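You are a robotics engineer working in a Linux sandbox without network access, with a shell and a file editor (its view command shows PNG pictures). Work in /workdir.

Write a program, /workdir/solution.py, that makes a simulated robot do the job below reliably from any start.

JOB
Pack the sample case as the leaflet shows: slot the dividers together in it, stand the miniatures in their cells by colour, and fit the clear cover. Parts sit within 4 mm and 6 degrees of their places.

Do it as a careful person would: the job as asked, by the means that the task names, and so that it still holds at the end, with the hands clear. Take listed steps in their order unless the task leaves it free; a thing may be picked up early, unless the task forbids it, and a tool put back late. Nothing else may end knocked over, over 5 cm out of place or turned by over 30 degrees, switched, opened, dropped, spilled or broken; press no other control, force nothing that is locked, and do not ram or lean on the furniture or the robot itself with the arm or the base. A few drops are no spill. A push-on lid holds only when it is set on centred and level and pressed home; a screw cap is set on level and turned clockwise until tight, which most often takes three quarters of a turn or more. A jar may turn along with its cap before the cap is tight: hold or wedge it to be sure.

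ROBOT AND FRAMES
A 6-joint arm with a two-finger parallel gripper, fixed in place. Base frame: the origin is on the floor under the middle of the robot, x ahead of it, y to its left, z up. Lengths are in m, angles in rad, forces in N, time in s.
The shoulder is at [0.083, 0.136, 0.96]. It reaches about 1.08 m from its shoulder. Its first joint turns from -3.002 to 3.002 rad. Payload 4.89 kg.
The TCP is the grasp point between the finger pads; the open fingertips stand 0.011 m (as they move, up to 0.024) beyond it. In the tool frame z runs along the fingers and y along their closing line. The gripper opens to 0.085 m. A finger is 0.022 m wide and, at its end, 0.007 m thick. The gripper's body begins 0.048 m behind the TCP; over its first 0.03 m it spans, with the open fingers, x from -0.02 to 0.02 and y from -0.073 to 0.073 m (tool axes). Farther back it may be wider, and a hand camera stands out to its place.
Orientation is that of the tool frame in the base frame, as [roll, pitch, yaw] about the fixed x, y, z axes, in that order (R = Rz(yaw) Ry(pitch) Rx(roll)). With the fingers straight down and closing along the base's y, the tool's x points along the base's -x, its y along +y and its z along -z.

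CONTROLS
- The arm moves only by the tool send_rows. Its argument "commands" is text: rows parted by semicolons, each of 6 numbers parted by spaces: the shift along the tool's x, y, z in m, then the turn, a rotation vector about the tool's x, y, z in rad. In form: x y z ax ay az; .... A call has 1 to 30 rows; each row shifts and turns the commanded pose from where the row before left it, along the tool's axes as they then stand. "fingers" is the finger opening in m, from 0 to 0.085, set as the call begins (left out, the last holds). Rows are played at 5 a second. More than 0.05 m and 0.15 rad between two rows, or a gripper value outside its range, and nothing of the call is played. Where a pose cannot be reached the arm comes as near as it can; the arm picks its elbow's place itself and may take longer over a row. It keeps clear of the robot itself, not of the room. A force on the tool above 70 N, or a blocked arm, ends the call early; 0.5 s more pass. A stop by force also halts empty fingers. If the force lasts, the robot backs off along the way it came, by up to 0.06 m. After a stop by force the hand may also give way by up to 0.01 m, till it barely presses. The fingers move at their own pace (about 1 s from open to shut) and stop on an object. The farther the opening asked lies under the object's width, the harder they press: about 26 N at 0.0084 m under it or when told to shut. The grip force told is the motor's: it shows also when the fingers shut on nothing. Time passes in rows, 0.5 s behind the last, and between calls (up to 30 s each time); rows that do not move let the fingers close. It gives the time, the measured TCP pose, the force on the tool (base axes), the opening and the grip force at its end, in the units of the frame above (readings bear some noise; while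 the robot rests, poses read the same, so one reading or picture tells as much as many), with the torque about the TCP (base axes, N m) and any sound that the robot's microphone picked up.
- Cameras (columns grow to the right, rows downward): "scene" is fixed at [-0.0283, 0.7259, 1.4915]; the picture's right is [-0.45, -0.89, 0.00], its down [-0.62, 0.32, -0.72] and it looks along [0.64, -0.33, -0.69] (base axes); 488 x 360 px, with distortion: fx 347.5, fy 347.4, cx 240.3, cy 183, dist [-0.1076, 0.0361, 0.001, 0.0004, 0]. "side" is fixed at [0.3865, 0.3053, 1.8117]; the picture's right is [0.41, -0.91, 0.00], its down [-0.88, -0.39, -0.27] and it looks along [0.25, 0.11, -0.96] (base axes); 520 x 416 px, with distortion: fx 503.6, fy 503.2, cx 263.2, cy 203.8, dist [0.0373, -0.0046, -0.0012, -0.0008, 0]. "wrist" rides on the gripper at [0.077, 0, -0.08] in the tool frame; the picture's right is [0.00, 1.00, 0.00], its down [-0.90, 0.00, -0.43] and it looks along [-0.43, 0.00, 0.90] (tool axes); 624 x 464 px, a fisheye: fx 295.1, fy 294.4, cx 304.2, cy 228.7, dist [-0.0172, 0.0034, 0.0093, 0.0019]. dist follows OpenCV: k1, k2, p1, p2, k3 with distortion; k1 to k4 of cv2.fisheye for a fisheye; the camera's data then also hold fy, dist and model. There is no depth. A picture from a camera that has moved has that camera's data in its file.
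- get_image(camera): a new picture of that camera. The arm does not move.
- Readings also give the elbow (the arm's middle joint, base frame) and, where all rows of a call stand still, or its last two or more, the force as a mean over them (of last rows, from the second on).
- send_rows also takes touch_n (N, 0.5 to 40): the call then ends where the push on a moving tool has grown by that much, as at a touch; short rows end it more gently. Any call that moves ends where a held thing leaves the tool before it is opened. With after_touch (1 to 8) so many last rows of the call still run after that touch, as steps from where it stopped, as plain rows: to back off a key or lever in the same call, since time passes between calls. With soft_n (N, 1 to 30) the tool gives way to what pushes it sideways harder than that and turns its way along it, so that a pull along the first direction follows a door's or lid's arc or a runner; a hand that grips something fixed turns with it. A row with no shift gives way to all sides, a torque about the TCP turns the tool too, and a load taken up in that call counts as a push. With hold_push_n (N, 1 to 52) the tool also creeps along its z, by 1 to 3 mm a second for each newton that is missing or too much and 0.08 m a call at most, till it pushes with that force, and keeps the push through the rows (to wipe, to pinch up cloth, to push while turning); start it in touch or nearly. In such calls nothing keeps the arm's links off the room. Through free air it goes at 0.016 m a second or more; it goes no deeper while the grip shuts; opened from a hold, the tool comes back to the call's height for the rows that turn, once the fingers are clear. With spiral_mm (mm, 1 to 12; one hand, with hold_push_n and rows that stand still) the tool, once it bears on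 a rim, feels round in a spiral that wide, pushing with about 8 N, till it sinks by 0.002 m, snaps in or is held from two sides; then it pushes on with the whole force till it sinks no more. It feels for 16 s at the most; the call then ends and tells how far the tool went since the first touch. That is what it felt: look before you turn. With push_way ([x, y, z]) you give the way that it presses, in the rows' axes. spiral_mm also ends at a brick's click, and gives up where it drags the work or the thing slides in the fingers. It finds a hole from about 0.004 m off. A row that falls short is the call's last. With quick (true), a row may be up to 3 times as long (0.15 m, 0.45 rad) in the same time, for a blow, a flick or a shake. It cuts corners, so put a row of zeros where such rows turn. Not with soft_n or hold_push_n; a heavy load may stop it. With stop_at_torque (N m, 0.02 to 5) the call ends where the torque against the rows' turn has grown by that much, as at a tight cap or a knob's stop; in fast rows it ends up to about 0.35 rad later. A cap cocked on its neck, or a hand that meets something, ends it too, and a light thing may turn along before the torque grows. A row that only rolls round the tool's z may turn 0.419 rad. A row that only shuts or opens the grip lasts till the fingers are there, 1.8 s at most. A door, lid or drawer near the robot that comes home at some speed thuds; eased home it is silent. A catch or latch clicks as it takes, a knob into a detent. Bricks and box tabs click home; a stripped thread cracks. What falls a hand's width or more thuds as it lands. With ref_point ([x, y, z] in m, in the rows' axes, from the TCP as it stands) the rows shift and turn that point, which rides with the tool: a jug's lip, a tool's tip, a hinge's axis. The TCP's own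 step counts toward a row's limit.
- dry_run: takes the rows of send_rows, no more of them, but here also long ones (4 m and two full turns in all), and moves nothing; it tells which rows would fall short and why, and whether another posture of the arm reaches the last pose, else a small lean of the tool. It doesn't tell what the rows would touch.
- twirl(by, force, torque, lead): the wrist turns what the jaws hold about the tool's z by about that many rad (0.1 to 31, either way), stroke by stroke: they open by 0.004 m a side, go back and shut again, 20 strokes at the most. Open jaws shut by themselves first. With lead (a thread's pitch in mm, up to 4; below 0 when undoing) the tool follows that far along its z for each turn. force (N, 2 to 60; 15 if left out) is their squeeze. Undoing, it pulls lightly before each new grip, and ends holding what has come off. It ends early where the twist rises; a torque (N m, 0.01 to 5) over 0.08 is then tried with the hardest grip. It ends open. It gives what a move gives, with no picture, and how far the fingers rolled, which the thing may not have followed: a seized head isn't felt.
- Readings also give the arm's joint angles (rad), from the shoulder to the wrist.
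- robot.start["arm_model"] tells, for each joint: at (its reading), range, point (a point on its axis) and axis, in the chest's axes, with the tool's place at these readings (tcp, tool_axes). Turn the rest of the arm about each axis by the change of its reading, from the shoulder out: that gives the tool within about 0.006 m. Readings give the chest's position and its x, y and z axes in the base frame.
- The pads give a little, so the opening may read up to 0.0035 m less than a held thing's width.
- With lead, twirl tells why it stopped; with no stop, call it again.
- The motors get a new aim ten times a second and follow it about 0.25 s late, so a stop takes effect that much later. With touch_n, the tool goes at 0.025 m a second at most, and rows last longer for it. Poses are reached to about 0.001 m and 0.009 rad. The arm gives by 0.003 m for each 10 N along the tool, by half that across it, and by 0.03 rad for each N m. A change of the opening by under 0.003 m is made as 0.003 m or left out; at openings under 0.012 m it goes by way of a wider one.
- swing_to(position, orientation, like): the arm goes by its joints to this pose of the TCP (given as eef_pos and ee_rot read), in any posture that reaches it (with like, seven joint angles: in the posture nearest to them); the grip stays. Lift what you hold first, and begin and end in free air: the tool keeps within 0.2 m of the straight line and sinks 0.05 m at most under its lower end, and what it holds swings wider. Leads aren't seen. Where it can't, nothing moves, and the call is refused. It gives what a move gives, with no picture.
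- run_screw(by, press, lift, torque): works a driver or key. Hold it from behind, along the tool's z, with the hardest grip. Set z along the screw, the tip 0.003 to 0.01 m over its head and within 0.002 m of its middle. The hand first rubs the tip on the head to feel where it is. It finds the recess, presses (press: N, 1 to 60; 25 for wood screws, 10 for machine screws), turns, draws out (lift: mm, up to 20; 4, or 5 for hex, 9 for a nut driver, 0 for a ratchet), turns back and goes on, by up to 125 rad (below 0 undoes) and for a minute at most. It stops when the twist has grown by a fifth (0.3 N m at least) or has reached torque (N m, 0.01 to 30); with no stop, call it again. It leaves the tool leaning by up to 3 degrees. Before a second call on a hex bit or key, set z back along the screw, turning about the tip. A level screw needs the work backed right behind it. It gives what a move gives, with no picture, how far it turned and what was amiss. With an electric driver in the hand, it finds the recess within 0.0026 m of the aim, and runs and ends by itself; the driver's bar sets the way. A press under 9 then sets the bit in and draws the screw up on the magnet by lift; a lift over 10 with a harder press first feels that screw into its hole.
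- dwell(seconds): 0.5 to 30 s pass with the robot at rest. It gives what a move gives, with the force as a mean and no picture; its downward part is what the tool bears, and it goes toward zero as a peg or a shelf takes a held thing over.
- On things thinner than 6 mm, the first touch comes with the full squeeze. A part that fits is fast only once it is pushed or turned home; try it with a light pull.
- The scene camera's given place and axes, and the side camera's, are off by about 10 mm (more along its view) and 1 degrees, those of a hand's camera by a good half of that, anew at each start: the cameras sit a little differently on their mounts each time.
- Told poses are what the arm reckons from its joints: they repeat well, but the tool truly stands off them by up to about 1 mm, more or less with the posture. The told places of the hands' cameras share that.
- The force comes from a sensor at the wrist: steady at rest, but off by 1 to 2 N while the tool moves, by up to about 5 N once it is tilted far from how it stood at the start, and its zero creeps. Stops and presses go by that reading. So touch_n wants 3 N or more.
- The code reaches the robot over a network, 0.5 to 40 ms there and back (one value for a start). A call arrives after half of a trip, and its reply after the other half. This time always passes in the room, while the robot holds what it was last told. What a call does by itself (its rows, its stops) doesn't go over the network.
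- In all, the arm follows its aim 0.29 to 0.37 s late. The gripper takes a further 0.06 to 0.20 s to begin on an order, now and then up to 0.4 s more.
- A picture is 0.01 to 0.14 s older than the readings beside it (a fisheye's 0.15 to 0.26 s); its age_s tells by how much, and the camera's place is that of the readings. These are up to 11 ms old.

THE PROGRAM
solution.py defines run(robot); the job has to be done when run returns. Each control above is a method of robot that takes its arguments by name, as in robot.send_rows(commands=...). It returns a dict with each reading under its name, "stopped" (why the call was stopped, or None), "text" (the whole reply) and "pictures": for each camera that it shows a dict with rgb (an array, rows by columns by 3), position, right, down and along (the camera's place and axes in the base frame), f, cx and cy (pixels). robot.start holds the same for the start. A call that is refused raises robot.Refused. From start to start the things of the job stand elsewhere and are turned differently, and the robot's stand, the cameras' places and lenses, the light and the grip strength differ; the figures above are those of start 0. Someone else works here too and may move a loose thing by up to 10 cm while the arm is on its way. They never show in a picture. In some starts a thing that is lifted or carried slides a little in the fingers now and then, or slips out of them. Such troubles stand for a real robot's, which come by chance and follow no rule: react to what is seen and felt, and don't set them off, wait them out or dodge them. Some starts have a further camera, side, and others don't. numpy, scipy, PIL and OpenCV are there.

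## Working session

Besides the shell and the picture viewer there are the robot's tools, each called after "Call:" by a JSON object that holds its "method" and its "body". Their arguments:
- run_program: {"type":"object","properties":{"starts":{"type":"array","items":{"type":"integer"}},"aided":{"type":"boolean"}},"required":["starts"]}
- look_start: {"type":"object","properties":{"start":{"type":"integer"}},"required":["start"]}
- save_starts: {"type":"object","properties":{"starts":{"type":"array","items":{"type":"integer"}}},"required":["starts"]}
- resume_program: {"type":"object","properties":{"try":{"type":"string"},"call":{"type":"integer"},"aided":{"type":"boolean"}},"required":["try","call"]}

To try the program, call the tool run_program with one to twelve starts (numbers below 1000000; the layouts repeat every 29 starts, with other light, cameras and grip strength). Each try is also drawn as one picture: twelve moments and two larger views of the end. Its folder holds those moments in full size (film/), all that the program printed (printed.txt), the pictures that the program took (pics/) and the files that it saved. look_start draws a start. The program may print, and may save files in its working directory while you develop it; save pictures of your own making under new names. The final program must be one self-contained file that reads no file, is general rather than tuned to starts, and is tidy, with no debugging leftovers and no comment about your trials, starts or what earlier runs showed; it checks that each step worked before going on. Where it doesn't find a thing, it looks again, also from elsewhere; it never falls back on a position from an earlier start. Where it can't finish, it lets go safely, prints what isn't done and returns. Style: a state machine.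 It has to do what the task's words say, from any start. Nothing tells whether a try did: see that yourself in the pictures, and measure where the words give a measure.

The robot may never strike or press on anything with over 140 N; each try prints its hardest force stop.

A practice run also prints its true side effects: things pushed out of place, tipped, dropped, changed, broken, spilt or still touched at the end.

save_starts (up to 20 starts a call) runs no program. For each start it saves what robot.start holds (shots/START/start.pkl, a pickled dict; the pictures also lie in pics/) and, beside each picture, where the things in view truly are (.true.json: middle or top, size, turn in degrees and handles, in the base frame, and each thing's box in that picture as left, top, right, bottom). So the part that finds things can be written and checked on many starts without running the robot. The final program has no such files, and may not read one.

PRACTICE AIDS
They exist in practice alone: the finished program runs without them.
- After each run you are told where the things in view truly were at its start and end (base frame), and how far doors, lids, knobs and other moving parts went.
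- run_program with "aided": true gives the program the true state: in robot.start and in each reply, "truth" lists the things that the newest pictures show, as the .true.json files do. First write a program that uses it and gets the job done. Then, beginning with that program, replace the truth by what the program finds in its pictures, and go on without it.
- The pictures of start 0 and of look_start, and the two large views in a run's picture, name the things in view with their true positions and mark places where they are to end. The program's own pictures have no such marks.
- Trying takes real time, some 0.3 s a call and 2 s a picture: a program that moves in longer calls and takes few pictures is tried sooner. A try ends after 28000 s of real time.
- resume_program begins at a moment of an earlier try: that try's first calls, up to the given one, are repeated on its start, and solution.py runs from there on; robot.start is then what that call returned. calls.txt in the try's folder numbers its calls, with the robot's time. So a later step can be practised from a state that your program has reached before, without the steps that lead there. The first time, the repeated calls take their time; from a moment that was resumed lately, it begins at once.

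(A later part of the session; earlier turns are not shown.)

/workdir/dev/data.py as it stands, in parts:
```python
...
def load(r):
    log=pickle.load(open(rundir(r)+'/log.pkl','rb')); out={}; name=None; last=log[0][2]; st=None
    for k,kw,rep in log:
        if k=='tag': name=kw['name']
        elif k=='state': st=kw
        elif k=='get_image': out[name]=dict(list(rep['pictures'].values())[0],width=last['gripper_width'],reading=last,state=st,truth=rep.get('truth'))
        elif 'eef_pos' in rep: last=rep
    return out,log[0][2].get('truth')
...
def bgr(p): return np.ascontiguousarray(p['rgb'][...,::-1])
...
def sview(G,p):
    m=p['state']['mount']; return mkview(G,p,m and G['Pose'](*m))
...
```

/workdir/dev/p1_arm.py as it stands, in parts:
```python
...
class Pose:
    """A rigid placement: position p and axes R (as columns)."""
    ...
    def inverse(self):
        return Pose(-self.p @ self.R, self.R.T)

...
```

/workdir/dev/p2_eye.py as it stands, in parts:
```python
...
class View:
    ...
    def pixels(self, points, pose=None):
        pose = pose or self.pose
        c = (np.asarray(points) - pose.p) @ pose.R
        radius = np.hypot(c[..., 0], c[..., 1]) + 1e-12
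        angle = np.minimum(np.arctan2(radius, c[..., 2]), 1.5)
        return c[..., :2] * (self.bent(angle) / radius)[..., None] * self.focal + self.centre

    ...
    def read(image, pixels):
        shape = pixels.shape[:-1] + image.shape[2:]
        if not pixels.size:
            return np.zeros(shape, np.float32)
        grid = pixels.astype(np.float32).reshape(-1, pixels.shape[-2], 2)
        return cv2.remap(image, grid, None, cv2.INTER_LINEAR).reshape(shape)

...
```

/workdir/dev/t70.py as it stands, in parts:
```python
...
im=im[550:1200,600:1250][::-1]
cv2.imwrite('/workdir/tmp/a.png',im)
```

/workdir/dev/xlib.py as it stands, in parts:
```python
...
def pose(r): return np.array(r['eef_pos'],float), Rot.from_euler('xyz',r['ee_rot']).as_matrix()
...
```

Call:
{"method": "run_program", "body": {"starts": [92,93,94,95,96,97,98,99,100,101]}}

```text
start 92: the program ran to its end; ended at 635 s after 378 calls; force stops 0; side effects: none; picture: runs/039_start92/film.png
truly, at the start (base frame, m): sample case middle [0.509, 0.453, 0.767], turned 42.0 degrees; long divider middle [0.799, 0.375, 0.768], turned -45.0 degrees; long divider middle [0.82, 0.396, 0.768], turned -45.0 degrees; short divider middle [0.735, 0.311, 0.768], turned -45.0 degrees; short divider middle [0.757, 0.332, 0.768], turned -45.0 degrees; short divider middle [0.778, 0.354, 0.768], turned -46.0 degrees; red miniature middle [0.334, 0.699, 0.789], turned 156.0 degrees; red miniature middle [0.193, 0.729, 0.789], turned -53.0 degrees; red miniature middle [0.441, 0.616, 0.789], turned 101.0 degrees; blue miniature middle [0.179, 0.61, 0.789], turned -49.0 degrees; blue miniature middle [0.24, 0.536, 0.789], turned 161.0 degrees; blue miniature middle [0.409,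 0.776, 0.789], turned -137.0 degrees; green miniature middle [0.259, 0.781, 0.789], turned -124.0 degrees; green miniature middle [0.521, 0.641, 0.789], turned -133.0 degrees; green miniature middle [0.335, 0.544, 0.789], turned 66.0 degrees; white miniature middle [0.35, 0.862, 0.789], turned -31.0 degrees
truly, at the end (base frame, m): sample case middle [0.51, 0.453, 0.767], turned 41.0 degrees; long divider middle [0.524, 0.437, 0.77], turned 41.0 degrees; long divider middle [0.495, 0.47, 0.77], turned 41.0 degrees; short divider middle [0.51, 0.454, 0.77], turned -49.0 degrees; short divider middle [0.477, 0.425, 0.77], turned -48.0 degrees; short divider middle [0.542, 0.482, 0.77], turned -48.0 degrees; red miniature middle [0.46, 0.411, 0.797], turned 113.0 degrees; red miniature middle [0.43, 0.443, 0.797], turned -92.0 degrees; red miniature middle [0.488, 0.376, 0.797], turned 68.0 degrees; blue miniature middle [0.465, 0.472, 0.797], turned -88.0 degrees; blue miniature middle [0.522, 0.406, 0.797], turned 115.0 degrees; blue miniature middle [0.494, 0.44, 0.797], turned -176.0 degrees; green miniature middle [0.498, 0.502, 0.797], turned -158.0 degrees; green miniature middle [0.555, 0.435, 0.797], turned -162.0 degrees; green miniature middle [0.526, 0.469, 0.797], turned 29.0 degrees; white miniature middle [0.53, 0.53, 0.797], turned -62.0 degrees
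drops {}
The case is packed and covered.
MB 286 calls 378 pics 69 real 555 repeats {'carry0': 2, 'carry1': 2, 'carry2': 2, 'carry3': 2, 'carry4': 2, 'approach13': 2, 'choose13': 2, 'approach16': 2, 'choose16': 2}

start 93: the program ran to its end; ended at 840 s after 460 calls; force stops 0; side effects: none; picture: runs/039_start93/film.png
truly, at the start (base frame, m): sample case middle [0.673, 0.43, 0.767], turned 128.0 degrees; long divider middle [0.87, 0.304, 0.768], turned -45.0 degrees; long divider middle [0.891, 0.325, 0.768], turned -45.0 degrees; short divider middle [0.806, 0.24, 0.768], turned -45.0 degrees; short divider middle [0.827, 0.262, 0.768], turned -45.0 degrees; short divider middle [0.849, 0.283, 0.768], turned -45.0 degrees; red miniature middle [0.385, 0.638, 0.789], turned 55.0 degrees; red miniature middle [0.274, 0.661, 0.789], turned -14.0 degrees; red miniature middle [0.494, 0.553, 0.789], turned -57.0 degrees; blue miniature middle [0.235, 0.55, 0.789], turned -52.0 degrees; blue miniature middle [0.289, 0.494, 0.789], turned 129.0 degrees; blue miniature middle [0.571, 0.756, 0.789], turned 60.0 degrees; green miniature middle [0.31, 0.756, 0.789], turned 137.0 degrees; green miniature middle [0.607, 0.575, 0.789], turned -125.0 degrees; green miniature middle [0.386, 0.462, 0.789], turned -95.0 degrees; white miniature middle [0.502, 0.714, 0.789], turned 61.0 degrees
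truly, at the end (base frame, m): sample case middle [0.674, 0.43, 0.767], turned 129.0 degrees; long divider middle [0.657, 0.417, 0.77], turned -51.0 degrees; long divider middle [0.691, 0.444, 0.77], turned -51.0 degrees; short divider middle [0.702, 0.396, 0.77], turned 39.0 degrees; short divider middle [0.674, 0.43, 0.77], turned 39.0 degrees; short divider middle [0.647, 0.465, 0.77], turned 39.0 degrees; red miniature middle [0.632, 0.483, 0.797], turned 17.0 degrees; red miniature middle [0.667, 0.509, 0.797], turned -130.0 degrees; red miniature middle [0.598, 0.454, 0.797], turned -84.0 degrees; blue miniature middle [0.694, 0.476, 0.797], turned -100.0 degrees; blue miniature middle [0.66, 0.446, 0.797], turned 88.0 degrees; blue miniature middle [0.626, 0.42, 0.797], turned 29.0 degrees; green miniature middle [0.724, 0.442, 0.797], turned 73.0 degrees; green miniature middle [0.655, 0.386, 0.797], turned -147.0 degrees; green miniature middle [0.688, 0.414, 0.797], turned -125.0 degrees; white miniature middle [0.751, 0.407, 0.797], turned 27.0 degrees
drops {}
The case is packed and covered.
MB 359 calls 460 pics 95 real 722 repeats {'carry0': 2, 'carry1': 2, 'carry2': 2, 'carry3': 2, 'carry4': 2, 'approach7': 2, 'take7': 4, 'carry7': 2, 'choose7': 4, 'size_up_miniature7': 2, 'plan_rescue7': 2, 'set_aside7': 2, 'approach13': 2, 'take13': 2, 'carry13': 2, 'choose13': 2}

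start 94: the program ran to its end; ended at 776 s after 433 calls; force stops 0; side effects: none; picture: runs/039_start94/film.png
truly, at the start (base frame, m): sample case middle [0.69, 0.529, 0.767], turned 110.0 degrees; long divider middle [0.907, 0.408, 0.768], turned -45.0 degrees; long divider middle [0.926, 0.431, 0.768], turned -45.0 degrees; short divider middle [0.841, 0.346, 0.768], turned -45.0 degrees; short divider middle [0.863, 0.368, 0.768], turned -45.0 degrees; short divider middle [0.884, 0.389, 0.768], turned -45.0 degrees; red miniature middle [0.526, 0.706, 0.789], turned -13.0 degrees; red miniature middle [0.298, 0.67, 0.789], turned 6.0 degrees; red miniature middle [0.463, 0.655, 0.789], turned -115.0 degrees; blue miniature middle [0.226, 0.723, 0.789], turned -80.0 degrees; blue miniature middle [0.419, 0.594, 0.789], turned 78.0 degrees; blue miniature middle [0.536, 0.787, 0.789], turned -25.0 degrees; green miniature middle [0.327, 0.836, 0.789], turned -2.0 degrees; green miniature middle [0.593, 0.739, 0.789], turned 68.0 degrees; green miniature middle [0.491, 0.436, 0.789], turned -164.0 degrees; white miniature middle [0.442, 0.836, 0.789], turned -13.0 degrees
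truly, at the end (base frame, m): sample case middle [0.693, 0.528, 0.767], turned 111.0 degrees; long divider middle [0.672, 0.52, 0.77], turned 111.0 degrees; long divider middle [0.713, 0.536, 0.77], turned 111.0 degrees; short divider middle [0.708, 0.487, 0.77], turned 21.0 degrees; short divider middle [0.693, 0.528, 0.77], turned 21.0 degrees; short divider middle [0.677, 0.57, 0.77], turned 21.0 degrees; red miniature middle [0.629, 0.574, 0.797], turned -34.0 degrees; red miniature middle [0.71, 0.606, 0.797], turned -28.0 degrees; red miniature middle [0.67, 0.591, 0.797], turned -138.0 degrees; blue miniature middle [0.726, 0.566, 0.797], turned -122.0 degrees; blue miniature middle [0.643, 0.535, 0.797], turned 55.0 degrees; blue miniature middle [0.684, 0.549, 0.797], turned -48.0 degrees; green miniature middle [0.7, 0.509, 0.797], turned -38.0 degrees; green miniature middle [0.659, 0.492, 0.797], turned 50.0 degrees; green miniature middle [0.742, 0.524, 0.797], turned -174.0 degrees; white miniature middle [0.757, 0.482, 0.797], turned -58.0 degrees
drops {}
The case is packed and covered.
MB 394 calls 433 pics 94 real 668 repeats {'carry0': 2, 'carry1': 2, 'carry2': 2, 'carry3': 2, 'carry4': 2, 'survey13': 2, 'take_stock13': 2, 'inspect13': 2, 'choose13': 3}

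start 95: the program ran to its end; ended at 662 s after 377 calls; force stops 0; side effects: none; picture: runs/039_start95/film.png
truly, at the start (base frame, m): sample case middle [0.728, 0.364, 0.767], turned 108.0 degrees; long divider middle [0.94, 0.233, 0.768], turned -45.0 degrees; long divider middle [0.962, 0.255, 0.768], turned -45.0 degrees; short divider middle [0.877, 0.17, 0.768], turned -45.0 degrees; short divider middle [0.898, 0.191, 0.768], turned -45.0 degrees; short divider middle [0.919, 0.212, 0.768], turned -45.0 degrees; red miniature middle [0.46, 0.444, 0.789], turned 173.0 degrees; red miniature middle [0.327, 0.616, 0.789], turned -1.0 degrees; red miniature middle [0.577, 0.3, 0.789], turned -115.0 degrees; blue miniature middle [0.248, 0.548, 0.789], turned 132.0 degrees; blue miniature middle [0.333, 0.427, 0.789], turned -127.0 degrees; blue miniature middle [0.606, 0.615, 0.789], turned 0.0 degrees; green miniature middle [0.425, 0.686, 0.789], turned -131.0 degrees; green miniature middle [0.661, 0.526, 0.789], turned -70.0 degrees; green miniature middle [0.508, 0.395, 0.789], turned -91.0 degrees; white miniature middle [0.559, 0.663, 0.789], turned 82.0 degrees
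truly, at the end (base frame, m): sample case middle [0.729, 0.364, 0.767], turned 108.0 degrees; long divider middle [0.708, 0.358, 0.77], turned 108.0 degrees; long divider middle [0.75, 0.371, 0.77], turned 108.0 degrees; short divider middle [0.742, 0.322, 0.77], turned 17.0 degrees; short divider middle [0.729, 0.364, 0.77], turned 18.0 degrees; short divider middle [0.716, 0.406, 0.77], turned 18.0 degrees; red miniature middle [0.709, 0.428, 0.797], turned 143.0 degrees; red miniature middle [0.752, 0.441, 0.797], turned -50.0 degrees; red miniature middle [0.666, 0.413, 0.797], turned -127.0 degrees; blue miniature middle [0.764, 0.398, 0.797], turned 79.0 degrees; blue miniature middle [0.722, 0.386, 0.797], turned -167.0 degrees; blue miniature middle [0.68, 0.372, 0.797], turned -31.0 degrees; green miniature middle [0.778, 0.357, 0.797], turned -175.0 degrees; green miniature middle [0.735, 0.343, 0.797], turned -94.0 degrees; green miniature middle [0.693, 0.331, 0.797], turned -115.0 degrees; white miniature middle [0.79, 0.315, 0.797], turned 47.0 degrees
drops {}
The case is packed and covered.
MB 286 calls 377 pics 69 real 581 repeats {'carry0': 2, 'carry1': 2, 'carry2': 2, 'carry3': 2, 'carry4': 2, 'approach14': 2, 'choose14': 2, 'approach15': 2, 'choose15': 2}

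start 96: the program ran to its end; ended at 696 s after 406 calls; force stops 0; side effects: none; picture: runs/039_start96/film.png
truly, at the start (base frame, m): sample case middle [0.648, 0.289, 0.767], turned -43.0 degrees; long divider middle [0.905, 0.198, 0.768], turned -45.0 degrees; long divider middle [0.926, 0.219, 0.768], turned -45.0 degrees; short divider middle [0.841, 0.134, 0.768], turned -45.0 degrees; short divider middle [0.863, 0.156, 0.768], turned -45.0 degrees; short divider middle [0.884, 0.177, 0.768], turned -45.0 degrees; red miniature middle [0.445, 0.511, 0.789], turned 54.0 degrees; red miniature middle [0.398, 0.638, 0.789], turned -39.0 degrees; red miniature middle [0.64, 0.467, 0.789], turned -67.0 degrees; blue miniature middle [0.269, 0.483, 0.789], turned -166.0 degrees; blue miniature middle [0.3, 0.395, 0.789], turned 175.0 degrees; blue miniature middle [0.583, 0.618, 0.789], turned -144.0 degrees; green miniature middle [0.339, 0.588, 0.789], turned -47.0 degrees; green miniature middle [0.497, 0.548, 0.789], turned 92.0 degrees; green miniature middle [0.474, 0.327, 0.789], turned 173.0 degrees; white miniature middle [0.459, 0.689, 0.789], turned 134.0 degrees
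truly, at the end (base frame, m): sample case middle [0.65, 0.289, 0.767], turned -43.0 degrees; long divider middle [0.635, 0.273, 0.77], turned -43.0 degrees; long divider middle [0.665, 0.305, 0.77], turned -43.0 degrees; short divider middle [0.65, 0.29, 0.77], turned 47.0 degrees; short divider middle [0.617, 0.319, 0.77], turned 48.0 degrees; short divider middle [0.682, 0.259, 0.77], turned 47.0 degrees; red miniature middle [0.601, 0.334, 0.797], turned 18.0 degrees; red miniature middle [0.632, 0.366, 0.797], turned -85.0 degrees; red miniature middle [0.572, 0.302, 0.797], turned -89.0 degrees; blue miniature middle [0.665, 0.336, 0.797], turned 144.0 degrees; blue miniature middle [0.604, 0.272, 0.797], turned 133.0 degrees; blue miniature middle [0.635, 0.305, 0.797], turned -176.0 degrees; green miniature middle [0.697, 0.308, 0.797], turned -94.0 degrees; green miniature middle [0.666, 0.274, 0.797], turned 58.0 degrees; green miniature middle [0.637, 0.242, 0.797], turned 152.0 degrees; white miniature middle [0.729, 0.276, 0.797], turned 91.0 degrees
drops {}
The case is packed and covered.
MB 286 calls 406 pics 69 real 592 repeats {'carry0': 2, 'carry1': 2, 'carry2': 2, 'carry3': 3, 'square_up3': 2, 'slot_in3': 2, 'carry4': 2, 'approach16': 2, 'choose16': 2}

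start 97: the program ran to its end; ended at 682 s after 411 calls; force stops 0; side effects: none; picture: runs/039_start97/film.png
truly, at the start (base frame, m): sample case middle [0.556, 0.422, 0.767], turned 165.0 degrees; long divider middle [0.834, 0.339, 0.768], turned -45.0 degrees; long divider middle [0.856, 0.361, 0.768], turned -45.0 degrees; short divider middle [0.768, 0.279, 0.768], turned -45.0 degrees; short divider middle [0.792, 0.297, 0.768], turned -45.0 degrees; short divider middle [0.813, 0.318, 0.768], turned -45.0 degrees; red miniature middle [0.481, 0.604, 0.789], turned -19.0 degrees; red miniature middle [0.364, 0.691, 0.789], turned 76.0 degrees; red miniature middle [0.415, 0.643, 0.789], turned 147.0 degrees; blue miniature middle [0.219, 0.744, 0.789], turned -118.0 degrees; blue miniature middle [0.247, 0.53, 0.789], turned 15.0 degrees; blue miniature middle [0.468, 0.713, 0.789], turned 84.0 degrees; green miniature middle [0.28, 0.675, 0.789], turned 57.0 degrees; green miniature middle [0.533, 0.645, 0.789], turned 33.0 degrees; green miniature middle [0.417, 0.521, 0.789], turned -72.0 degrees; white miniature middle [0.415, 0.755, 0.789], turned -145.0 degrees
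truly, at the end (base frame, m): sample case middle [0.557, 0.423, 0.767], turned 166.0 degrees; long divider middle [0.551, 0.401, 0.77], turned -14.0 degrees; long divider middle [0.563, 0.444, 0.77], turned -15.0 degrees; short divider middle [0.599, 0.412, 0.77], turned 75.0 degrees; short divider middle [0.557, 0.423, 0.77], turned 76.0 degrees; short divider middle [0.514, 0.434, 0.77], turned 76.0 degrees; red miniature middle [0.483, 0.396, 0.797], turned -44.0 degrees; red miniature middle [0.505, 0.483, 0.797], turned 41.0 degrees; red miniature middle [0.493, 0.439, 0.797], turned 117.0 degrees; blue miniature middle [0.548, 0.472, 0.797], turned -165.0 degrees; blue miniature middle [0.525, 0.386, 0.797], turned -25.0 degrees; blue miniature middle [0.535, 0.428, 0.797], turned 55.0 degrees; green miniature middle [0.59, 0.461, 0.797], turned 16.0 degrees; green miniature middle [0.579, 0.417, 0.797], turned 10.0 degrees; green miniature middle [0.568, 0.374, 0.797], turned -97.0 degrees; white miniature middle [0.632, 0.449, 0.797], turned -179.0 degrees
drops {}
The case is packed and covered.
MB 327 calls 411 pics 76 real 582 repeats {'carry0': 2, 'carry1': 2, 'carry2': 2, 'carry3': 2, 'choose4': 2, 'carry4': 2, 'approach10': 2, 'choose10': 2}

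start 98: the program ran to its end; ended at 666 s after 381 calls; force stops 0; side effects: none; picture: runs/039_start98/film.png
truly, at the start (base frame, m): sample case middle [0.682, 0.444, 0.767], turned -142.0 degrees; long divider middle [0.94, 0.304, 0.768], turned -45.0 degrees; long divider middle [0.962, 0.326, 0.768], turned -45.0 degrees; short divider middle [0.877, 0.241, 0.768], turned -45.0 degrees; short divider middle [0.898, 0.262, 0.768], turned -45.0 degrees; short divider middle [0.919, 0.283, 0.768], turned -45.0 degrees; red miniature middle [0.487, 0.628, 0.789], turned -26.0 degrees; red miniature middle [0.299, 0.677, 0.789], turned -106.0 degrees; red miniature middle [0.553, 0.555, 0.789], turned 39.0 degrees; blue miniature middle [0.318, 0.573, 0.789], turned -164.0 degrees; blue miniature middle [0.37, 0.497, 0.789], turned 110.0 degrees; blue miniature middle [0.608, 0.669, 0.789], turned -47.0 degrees; green miniature middle [0.457, 0.698, 0.789], turned 5.0 degrees; green miniature middle [0.581, 0.615, 0.789], turned -136.0 degrees; green miniature middle [0.496, 0.346, 0.789], turned -60.0 degrees; white miniature middle [0.423, 0.812, 0.789], turned -115.0 degrees
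truly, at the end (base frame, m): sample case middle [0.683, 0.442, 0.767], turned -142.0 degrees; long divider middle [0.67, 0.459, 0.77], turned 38.0 degrees; long divider middle [0.697, 0.425, 0.77], turned 38.0 degrees; short divider middle [0.684, 0.442, 0.77], turned -51.0 degrees; short divider middle [0.649, 0.415, 0.77], turned -52.0 degrees; short divider middle [0.718, 0.469, 0.77], turned -51.0 degrees; red miniature middle [0.736, 0.483, 0.797], turned -58.0 degrees; red miniature middle [0.763, 0.448, 0.797], turned -153.0 degrees; red miniature middle [0.708, 0.517, 0.797], turned 14.0 degrees; blue miniature middle [0.729, 0.422, 0.797], turned 154.0 degrees; blue miniature middle [0.702, 0.456, 0.797], turned 75.0 degrees; blue miniature middle [0.675, 0.49, 0.797], turned -75.0 degrees; green miniature middle [0.694, 0.394, 0.797], turned -32.0 degrees; green miniature middle [0.641, 0.463, 0.797], turned -162.0 degrees; green miniature middle [0.667, 0.429, 0.797], turned -75.0 degrees; white miniature middle [0.66, 0.367, 0.797], turned -158.0 degrees
drops {}
The case is packed and covered.
MB 283 calls 381 pics 68 real 573 repeats {'carry0': 2, 'carry1': 2, 'carry2': 2, 'carry3': 2, 'carry4': 2, 'approach13': 2, 'choose13': 2}

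start 99: the program ran to its end; ended at 747 s after 417 calls; force stops 0; side effects: none; picture: runs/039_start99/film.png
truly, at the start (base frame, m): sample case middle [0.472, 0.448, 0.767], turned -38.0 degrees; long divider middle [0.799, 0.304, 0.768], turned -45.0 degrees; long divider middle [0.82, 0.325, 0.768], turned -45.0 degrees; short divider middle [0.735, 0.24, 0.768], turned -45.0 degrees; short divider middle [0.757, 0.262, 0.768], turned -45.0 degrees; short divider middle [0.781, 0.279, 0.768], turned -45.0 degrees; red miniature middle [0.312, 0.651, 0.789], turned 97.0 degrees; red miniature middle [0.209, 0.649, 0.789], turned -44.0 degrees; red miniature middle [0.371, 0.605, 0.789], turned -146.0 degrees; blue miniature middle [0.18, 0.578, 0.789], turned -52.0 degrees; blue miniature middle [0.206, 0.518, 0.789], turned -45.0 degrees; blue miniature middle [0.36, 0.722, 0.789], turned -54.0 degrees; green miniature middle [0.264, 0.744, 0.789], turned 167.0 degrees; green miniature middle [0.419, 0.66, 0.789], turned -97.0 degrees; green miniature middle [0.332, 0.362, 0.789], turned 167.0 degrees; white miniature middle [0.439, 0.867, 0.789], turned -173.0 degrees
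truly, at the end (base frame, m): sample case middle [0.473, 0.45, 0.767], turned -37.0 degrees; long divider middle [0.459, 0.432, 0.77], turned -37.0 degrees; long divider middle [0.486, 0.467, 0.77], turned -37.0 degrees; short divider middle [0.473, 0.45, 0.77], turned 53.0 degrees; short divider middle [0.438, 0.476, 0.77], turned 53.0 degrees; short divider middle [0.507, 0.423, 0.77], turned 53.0 degrees; red miniature middle [0.422, 0.491, 0.797], turned 66.0 degrees; red miniature middle [0.447, 0.525, 0.797], turned -83.0 degrees; red miniature middle [0.394, 0.456, 0.797], turned -171.0 degrees; blue miniature middle [0.482, 0.498, 0.797], turned -92.0 degrees; blue miniature middle [0.429, 0.428, 0.797], turned -81.0 degrees; blue miniature middle [0.455, 0.465, 0.797], turned -84.0 degrees; green miniature middle [0.517, 0.472, 0.797], turned 19.0 degrees; green miniature middle [0.49, 0.438, 0.797], turned -121.0 degrees; green miniature middle [0.463, 0.402, 0.797], turned 152.0 degrees; white miniature middle [0.552, 0.446, 0.797], turned 158.0 degrees
drops {}
The case is packed and covered.
MB 357 calls 417 pics 81 real 656 repeats {'carry0': 2, 'carry1': 2, 'carry2': 2, 'carry3': 2, 'carry4': 2, 'approach13': 2, 'take13': 3, 'carry13': 2, 'choose13': 3}

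start 100: the program ran to its end; ended at 761 s after 431 calls; force stops 0; side effects: none; picture: runs/039_start100/film.png
truly, at the start (base frame, m): sample case middle [0.686, 0.402, 0.767], turned 9.0 degrees; long divider middle [0.94, 0.304, 0.768], turned -45.0 degrees; long divider middle [0.962, 0.325, 0.768], turned -45.0 degrees; short divider middle [0.877, 0.24, 0.768], turned -45.0 degrees; short divider middle [0.898, 0.262, 0.768], turned -45.0 degrees; short divider middle [0.919, 0.283, 0.768], turned -45.0 degrees; red miniature middle [0.509, 0.625, 0.789], turned -37.0 degrees; red miniature middle [0.398, 0.632, 0.789], turned -159.0 degrees; red miniature middle [0.563, 0.563, 0.789], turned 19.0 degrees; blue miniature middle [0.276, 0.624, 0.789], turned -46.0 degrees; blue miniature middle [0.345, 0.559, 0.789], turned -147.0 degrees; blue miniature middle [0.662, 0.669, 0.789], turned -33.0 degrees; green miniature middle [0.343, 0.668, 0.789], turned 79.0 degrees; green miniature middle [0.722, 0.597, 0.789], turned 23.0 degrees; green miniature middle [0.528, 0.5, 0.789], turned 66.0 degrees; white miniature middle [0.554, 0.698, 0.789], turned 7.0 degrees
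truly, at the end (base frame, m): sample case middle [0.686, 0.402, 0.767], turned 10.0 degrees; long divider middle [0.691, 0.381, 0.77], turned 10.0 degrees; long divider middle [0.683, 0.424, 0.77], turned 10.0 degrees; short divider middle [0.686, 0.402, 0.77], turned 100.0 degrees; short divider middle [0.644, 0.396, 0.77], turned 100.0 degrees; short divider middle [0.73, 0.41, 0.77], turned 100.0 degrees; red miniature middle [0.622, 0.391, 0.797], turned -67.0 degrees; red miniature middle [0.614, 0.434, 0.797], turned 164.0 degrees; red miniature middle [0.629, 0.348, 0.797], turned -5.0 degrees; blue miniature middle [0.659, 0.443, 0.797], turned -92.0 degrees; blue miniature middle [0.666, 0.4, 0.797], turned 174.0 degrees; blue miniature middle [0.673, 0.355, 0.797], turned -57.0 degrees; green miniature middle [0.701, 0.449, 0.797], turned 36.0 degrees; green miniature middle [0.716, 0.364, 0.797], turned 5.0 degrees; green miniature middle [0.708, 0.407, 0.797], turned 43.0 degrees; white miniature middle [0.752, 0.413, 0.797], turned -23.0 degrees
drops {}
The case is packed and covered.
MB 400 calls 431 pics 97 real 669 repeats {'carry0': 2, 'carry1': 2, 'carry2': 4, 'carry3': 2, 'carry4': 2, 'approach16': 2, 'choose16': 4, 'survey16': 2, 'take_stock16': 2, 'inspect16': 2}

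start 101: the program ran to its end; ended at 655 s after 372 calls; force stops 0; side effects: none; picture: runs/039_start101/film.png
truly, at the start (base frame, m): sample case middle [0.59, 0.409, 0.767], turned -66.0 degrees; long divider middle [0.834, 0.269, 0.768], turned -45.0 degrees; long divider middle [0.855, 0.29, 0.768], turned -45.0 degrees; short divider middle [0.771, 0.205, 0.768], turned -45.0 degrees; short divider middle [0.792, 0.227, 0.768], turned -45.0 degrees; short divider middle [0.813, 0.248, 0.768], turned -45.0 degrees; red miniature middle [0.36, 0.643, 0.789], turned -3.0 degrees; red miniature middle [0.227, 0.641, 0.789], turned -92.0 degrees; red miniature middle [0.449, 0.506, 0.789], turned -95.0 degrees; blue miniature middle [0.153, 0.574, 0.789], turned 118.0 degrees; blue miniature middle [0.232, 0.499, 0.789], turned -129.0 degrees; blue miniature middle [0.512, 0.668, 0.789], turned -67.0 degrees; green miniature middle [0.26, 0.703, 0.789], turned 67.0 degrees; green miniature middle [0.544, 0.584, 0.789], turned -53.0 degrees; green miniature middle [0.404, 0.569, 0.789], turned -42.0 degrees; white miniature middle [0.414, 0.781, 0.789], turned -164.0 degrees
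truly, at the end (base frame, m): sample case middle [0.591, 0.409, 0.767], turned -65.0 degrees; long divider middle [0.571, 0.4, 0.77], turned 115.0 degrees; long divider middle [0.611, 0.419, 0.77], turned 115.0 degrees; short divider middle [0.609, 0.37, 0.77], turned 25.0 degrees; short divider middle [0.591, 0.409, 0.77], turned 25.0 degrees; short divider middle [0.572, 0.45, 0.77], turned 24.0 degrees; red miniature middle [0.565, 0.469, 0.797], turned -43.0 degrees; red miniature middle [0.603, 0.489, 0.797], turned -143.0 degrees; red miniature middle [0.524, 0.451, 0.797], turned -107.0 degrees; blue miniature middle [0.622, 0.448, 0.797], turned 62.0 degrees; blue miniature middle [0.583, 0.43, 0.797], turned -175.0 degrees; blue miniature middle [0.542, 0.412, 0.797], turned -99.0 degrees; green miniature middle [0.64, 0.408, 0.797], turned 18.0 degrees; green miniature middle [0.562, 0.371, 0.797], turned -79.0 degrees; green miniature middle [0.601, 0.389, 0.797], turned -76.0 degrees; white miniature middle [0.659, 0.369, 0.797], turned 156.0 degrees
drops {}
The case is packed and covered.
MB 284 calls 372 pics 68 real 565 repeats {'carry0': 2, 'carry1': 2, 'carry2': 2, 'carry3': 2, 'carry4': 2, 'approach16': 2, 'choose16': 2}
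```

```bash
cd /workdir/dev; cat > ends.py <<'E'
import sys,glob,cv2,numpy as np
ims=[]
for d in sorted(glob.glob('/workdir/runs/%s_start*'%sys.argv[1]),key=lambda d:int(d.split('start')[-1])):
    im=cv2.imread(sorted(glob.glob(d+'/film/*.png'))[-1]); h,w=im.shape[:2]
    c=cv2.resize(im[int(h*.12):int(h*.62),int(w*.32):int(w*.78)],(320,260),interpolation=cv2.INTER_CUBIC); cv2.putText(c,d.split('start')[-1],(4,18),0,.6,(0,255,255),2); ims.append(c)
while len(ims)%4: ims.append(ims[0]*0)
cv2.imwrite('/workdir/tmp/a.png',np.vstack([np.hstack(ims[k:k+4]) for k in range(0,len(ims),4)])); print(im.shape)
E
python3 ends.py 039; grep -c "STATE recover" /workdir/runs/039_*/notes.txt; cat /workdir/runs/039_start93/printed.txt | head
```

```text
(400, 640, 3)
/workdir/runs/039_start100/notes.txt:0
/workdir/runs/039_start101/notes.txt:0
/workdir/runs/039_start92/notes.txt:0
/workdir/runs/039_start93/notes.txt:2
/workdir/runs/039_start94/notes.txt:0
/workdir/runs/039_start95/notes.txt:0
/workdir/runs/039_start96/notes.txt:0
/workdir/runs/039_start97/notes.txt:0
/workdir/runs/039_start98/notes.txt:0
/workdir/runs/039_start99/notes.txt:1
drops {}
The case is packed and covered.
MB 359 calls 460 pics 95 real 722 repeats {'carry0': 2, 'carry1': 2, 'carry2': 2, 'carry3': 2, 'carry4': 2, 'approach7': 2, 'take7': 4, 'carry7': 2, 'choose7': 4, 'size_up_miniature7': 2, 'plan_rescue7': 2, 'set_aside7': 2, 'approach13': 2, 'take13': 2, 'carry13': 2, 'choose13': 2}
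```

View /workdir/tmp/a.png

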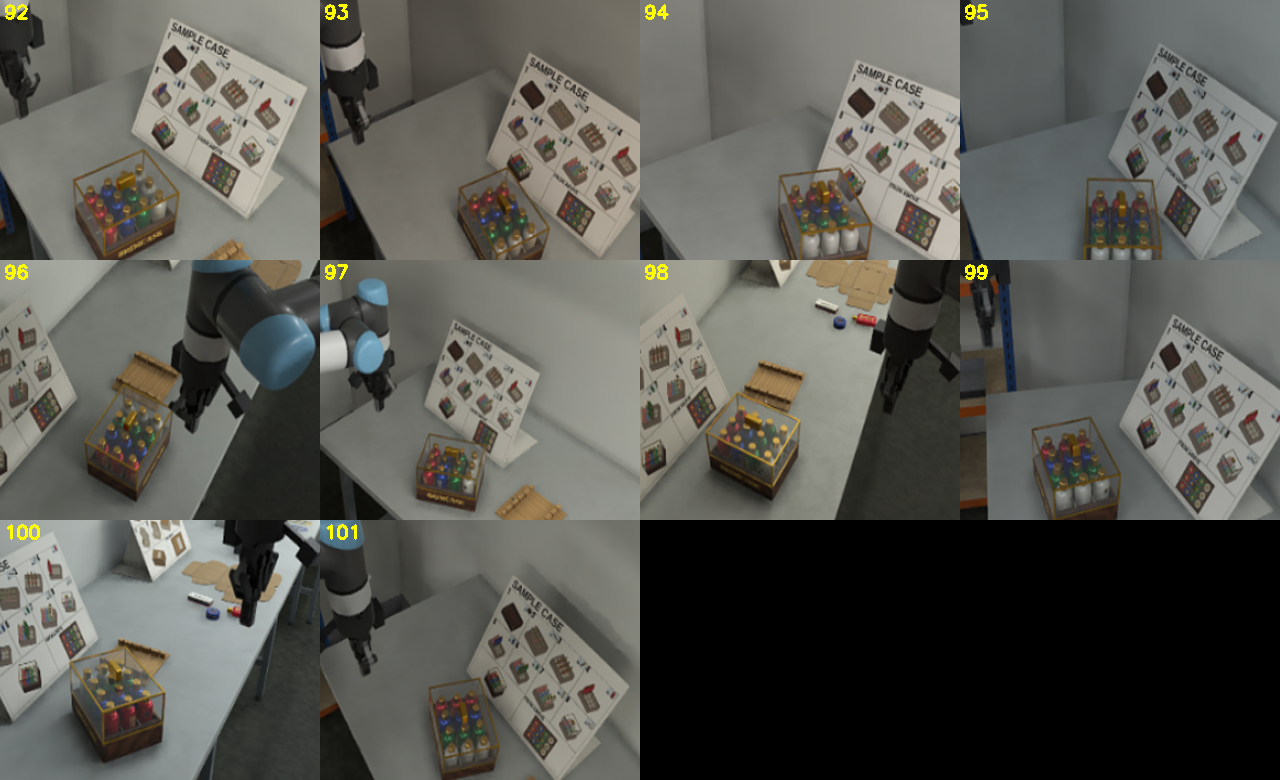

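View /workdir/runs/039_start93/film.png

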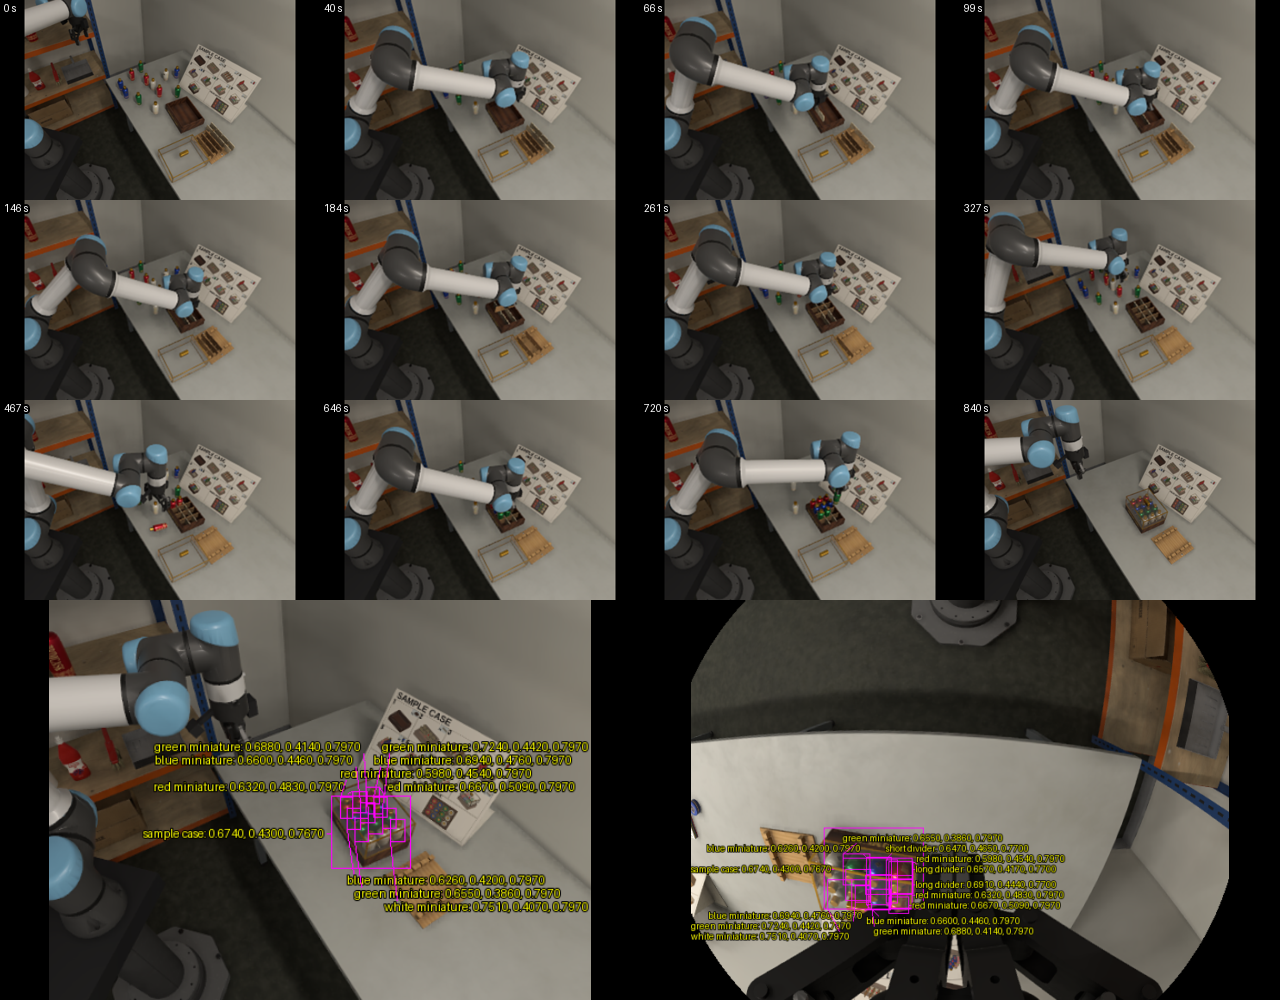

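```bash
cd /workdir/dev; cat > t77.py <<'E'
from ov import *
ims=[]
for run in ('039_start93','039_start95','039_start97'):
    P,_=load(run); ps=[p for k,p in sorted(P.items()) if p['state']['name'] in('survey','calibrate')][:12]
    C=[p for k,p in sorted(P.items()) if p['state'].get('case')][0]['state']['case']; C=Pose(*C)
    for side in (-1,1):
        best=None
        for p in ps:
            v=sview(G,p); e=C.inverse()(v.pose.p); c=C([0,side*.0754,.022]); cos=side*(e[1]-side*.0754)/np.linalg.norm(v.pose.p-c)
            if v.read(v.clear,v.pixels(c[None]))[0]>.9 and (best is None or cos/np.linalg.norm(v.pose.p-c)>best[0]): best=(cos/np.linalg.norm(v.pose.p-c),p,v)
        _,p,v=best; x,z=np.meshgrid(np.linspace(-.11,.11,550)*-side,np.linspace(.06,-.005,160))
        px=v.pixels(C(np.dstack([x,0*x+side*.0754,z]))).astype(np.float32); ims.append(np.clip(cv2.remap(bgr(p),px,None,cv2.INTER_CUBIC)*1.8,0,255).astype(np.uint8))
cv2.imwrite('/workdir/tmp/b.png',np.vstack([np.hstack(ims[k:k+2]) for k in (0,2,4)]))
E
python3 t77.py
```

```text
(no output)
```

View /workdir/tmp/b.png

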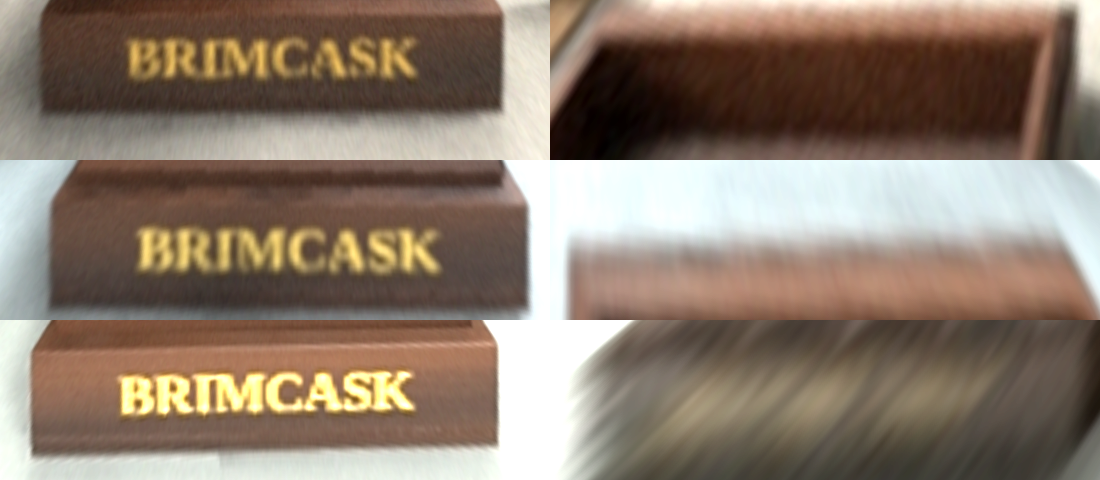

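```bash
cd /workdir/dev; sed -i "s/'039_start93','039_start95','039_start97'/'039_start96','039_start99','039_start101'/" t77.py; python3 t77.py
```

```text
(no output)
```

View /workdir/tmp/b.png

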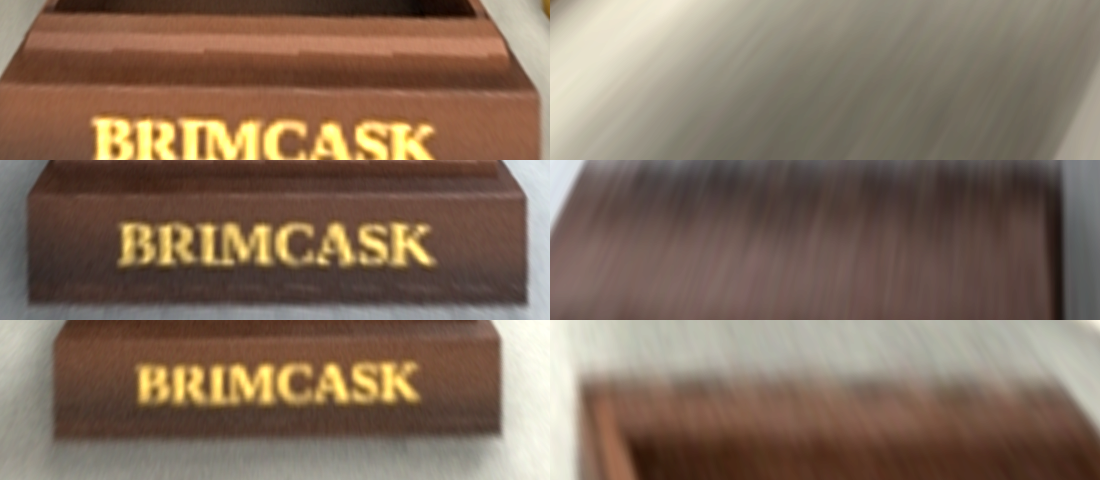

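```bash
cd /workdir/dev; for a in "039_start94 12" "039_start94 13" "039_start100 2" "039_start100 16" "039_start97 4"; do set -- $a; echo "== $a"; awk -v s="$2" '/^STATE/{on=($3==s)} on' /workdir/runs/$1/notes.txt | grep -E "STATE|minis|fit case|fallen|heard" | sed -e 's/^STATE \([a-z_]*\).*/@\1/' -e 's/  */ /g' | cut -c1-130 | awk '/^@/{printf "%s ",$0; next} {print}' | head -16; done
```

```text
== 039_start94 12
@approach  minis [('g', (0.1, -0.2)), ('w', (114.4, 0.5)), ('w', (92.5, -100.5))] 3
 minis [('g', (-1.1, -4.0)), ('w', (105.5, -4.2)), ('w', (97.5, -102.2))] 3
@take @carry @stand_in @check_miniature  minis [('g', (-0.4, -0.0))] 1
@choose == 039_start94 13
@survey @take_stock  minis [('w', (-98.1, 79.7)), ('r', (100.4, -77.1)), ('r', (137.6, -54.8))] 11
 minis [('r', (96.8, -76.3)), ('w', (-101.4, 75.1)), ('r', (137.4, -59.3))] 11
@inspect  minis [('g', (7.4, -20.0)), ('b', (-8.4, 20.7)), ('g', (-33.8, -36.1))] 8
 minis [('b', (-49.4, 8.4)), ('r', (-20.7, 64.5)), ('r', (21.6, 79.3))] 3
 minis [('g', (7.4, -20.0)), ('b', (-8.4, 20.7)), ('g', (-33.8, -36.1))] 8
@choose @survey @take_stock  minis [('r', (97.4, -76.3)), ('w', (-98.1, 80.6)), ('r', (138.2, -58.8))] 13
 minis [('r', (97.2, -75.4)), ('w', (-99.9, 82.3)), ('r', (137.7, -58.4))] 12
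@inspect  minis [('g', (7.5, -19.6)), ('b', (-8.4, 20.8)), ('g', (-34.1, -35.5))] 8
 minis [('b', (-48.3, 6.5)), ('g', (-33.4, -35.6)), ('r', (-22.2, 66.9))] 5
 minis [('g', (7.5, -19.6)), ('b', (-8.4, 20.8)), ('g', (-34.1, -35.5))] 8
@choose @approach  minis [('g', (-0.8, -0.7)), ('w', (-61.5, 32.0))] 2
 minis [('g', (-4.0, -4.4)), ('w', (-60.8, 26.2))] 2
@take @carry @stand_in @check_miniature  minis [('g', (0.3, 0.0))] 1
@choose == 039_start100 2
@approach  minis [] 0
 minis [] 0
@take @carry @square_up @carry @carry @carry @slot_in @press_divider @choose == 039_start100 16
@approach  minis [] 0
 minis [] 0
@choose @survey @take_stock  minis [('g', (19.3, 8.0)), ('g', (27.9, -34.6)), ('b', (-16.1, -43.7))] 9
 minis [('g', (19.1, 8.2)), ('g', (26.7, -34.0)), ('b', (-16.2, -42.9))] 9
@inspect  minis [('b', (-20.0, -2.3)), ('g', (21.9, 2.4)), ('g', (14.6, 45.7))] 11
 minis [('b', (-27.6, 40.5)), ('g', (18.0, 45.8)), ('b', (-13.8, -47.6))] 6
 minis [('b', (-20.0, -2.3)), ('g', (21.9, 2.4)), ('g', (14.6, 45.7))] 11
@choose @survey @take_stock  minis [('g', (18.6, 7.3)), ('b', (-23.1, 2.9)), ('g', (26.3, -34.0))] 12
 minis [('g', (19.3, 8.6)), ('b', (-23.1, 2.4)), ('g', (26.7, -33.4))] 12
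@inspect  minis [('b', (-20.1, -2.6)), ('g', (21.9, 3.9)), ('g', (14.9, 45.7))] 11
 minis [('b', (-19.2, -1.4)), ('g', (23.7, 5.1)), ('g', (29.7, -38.4))] 10
 minis [('b', (-20.1, -2.6)), ('g', (21.9, 3.9)), ('g', (14.9, 45.7))] 11
@choose @approach  minis [('w', (-0.8, 0.5))] 1
 minis [('w', (-3.9, -2.1))] 1
@take @carry @stand_in @check_miniature  minis [('w', (0.4, -0.3))] 1
@choose == 039_start97 4
@survey @take_stock  minis [('r', (-28.9, 53.2)), ('g', (-92.0, -29.5)), ('g', (23.5, 94.4))] 12
 minis [('r', (-28.2, 51.5)), ('g', (22.8, 91.4)), ('g', (-90.1, -29.6))] 13
@read_rack @choose @approach  minis [] 0
 minis [] 0
@take @carry @square_up @carry @slot_in @press_divider @choose 
```

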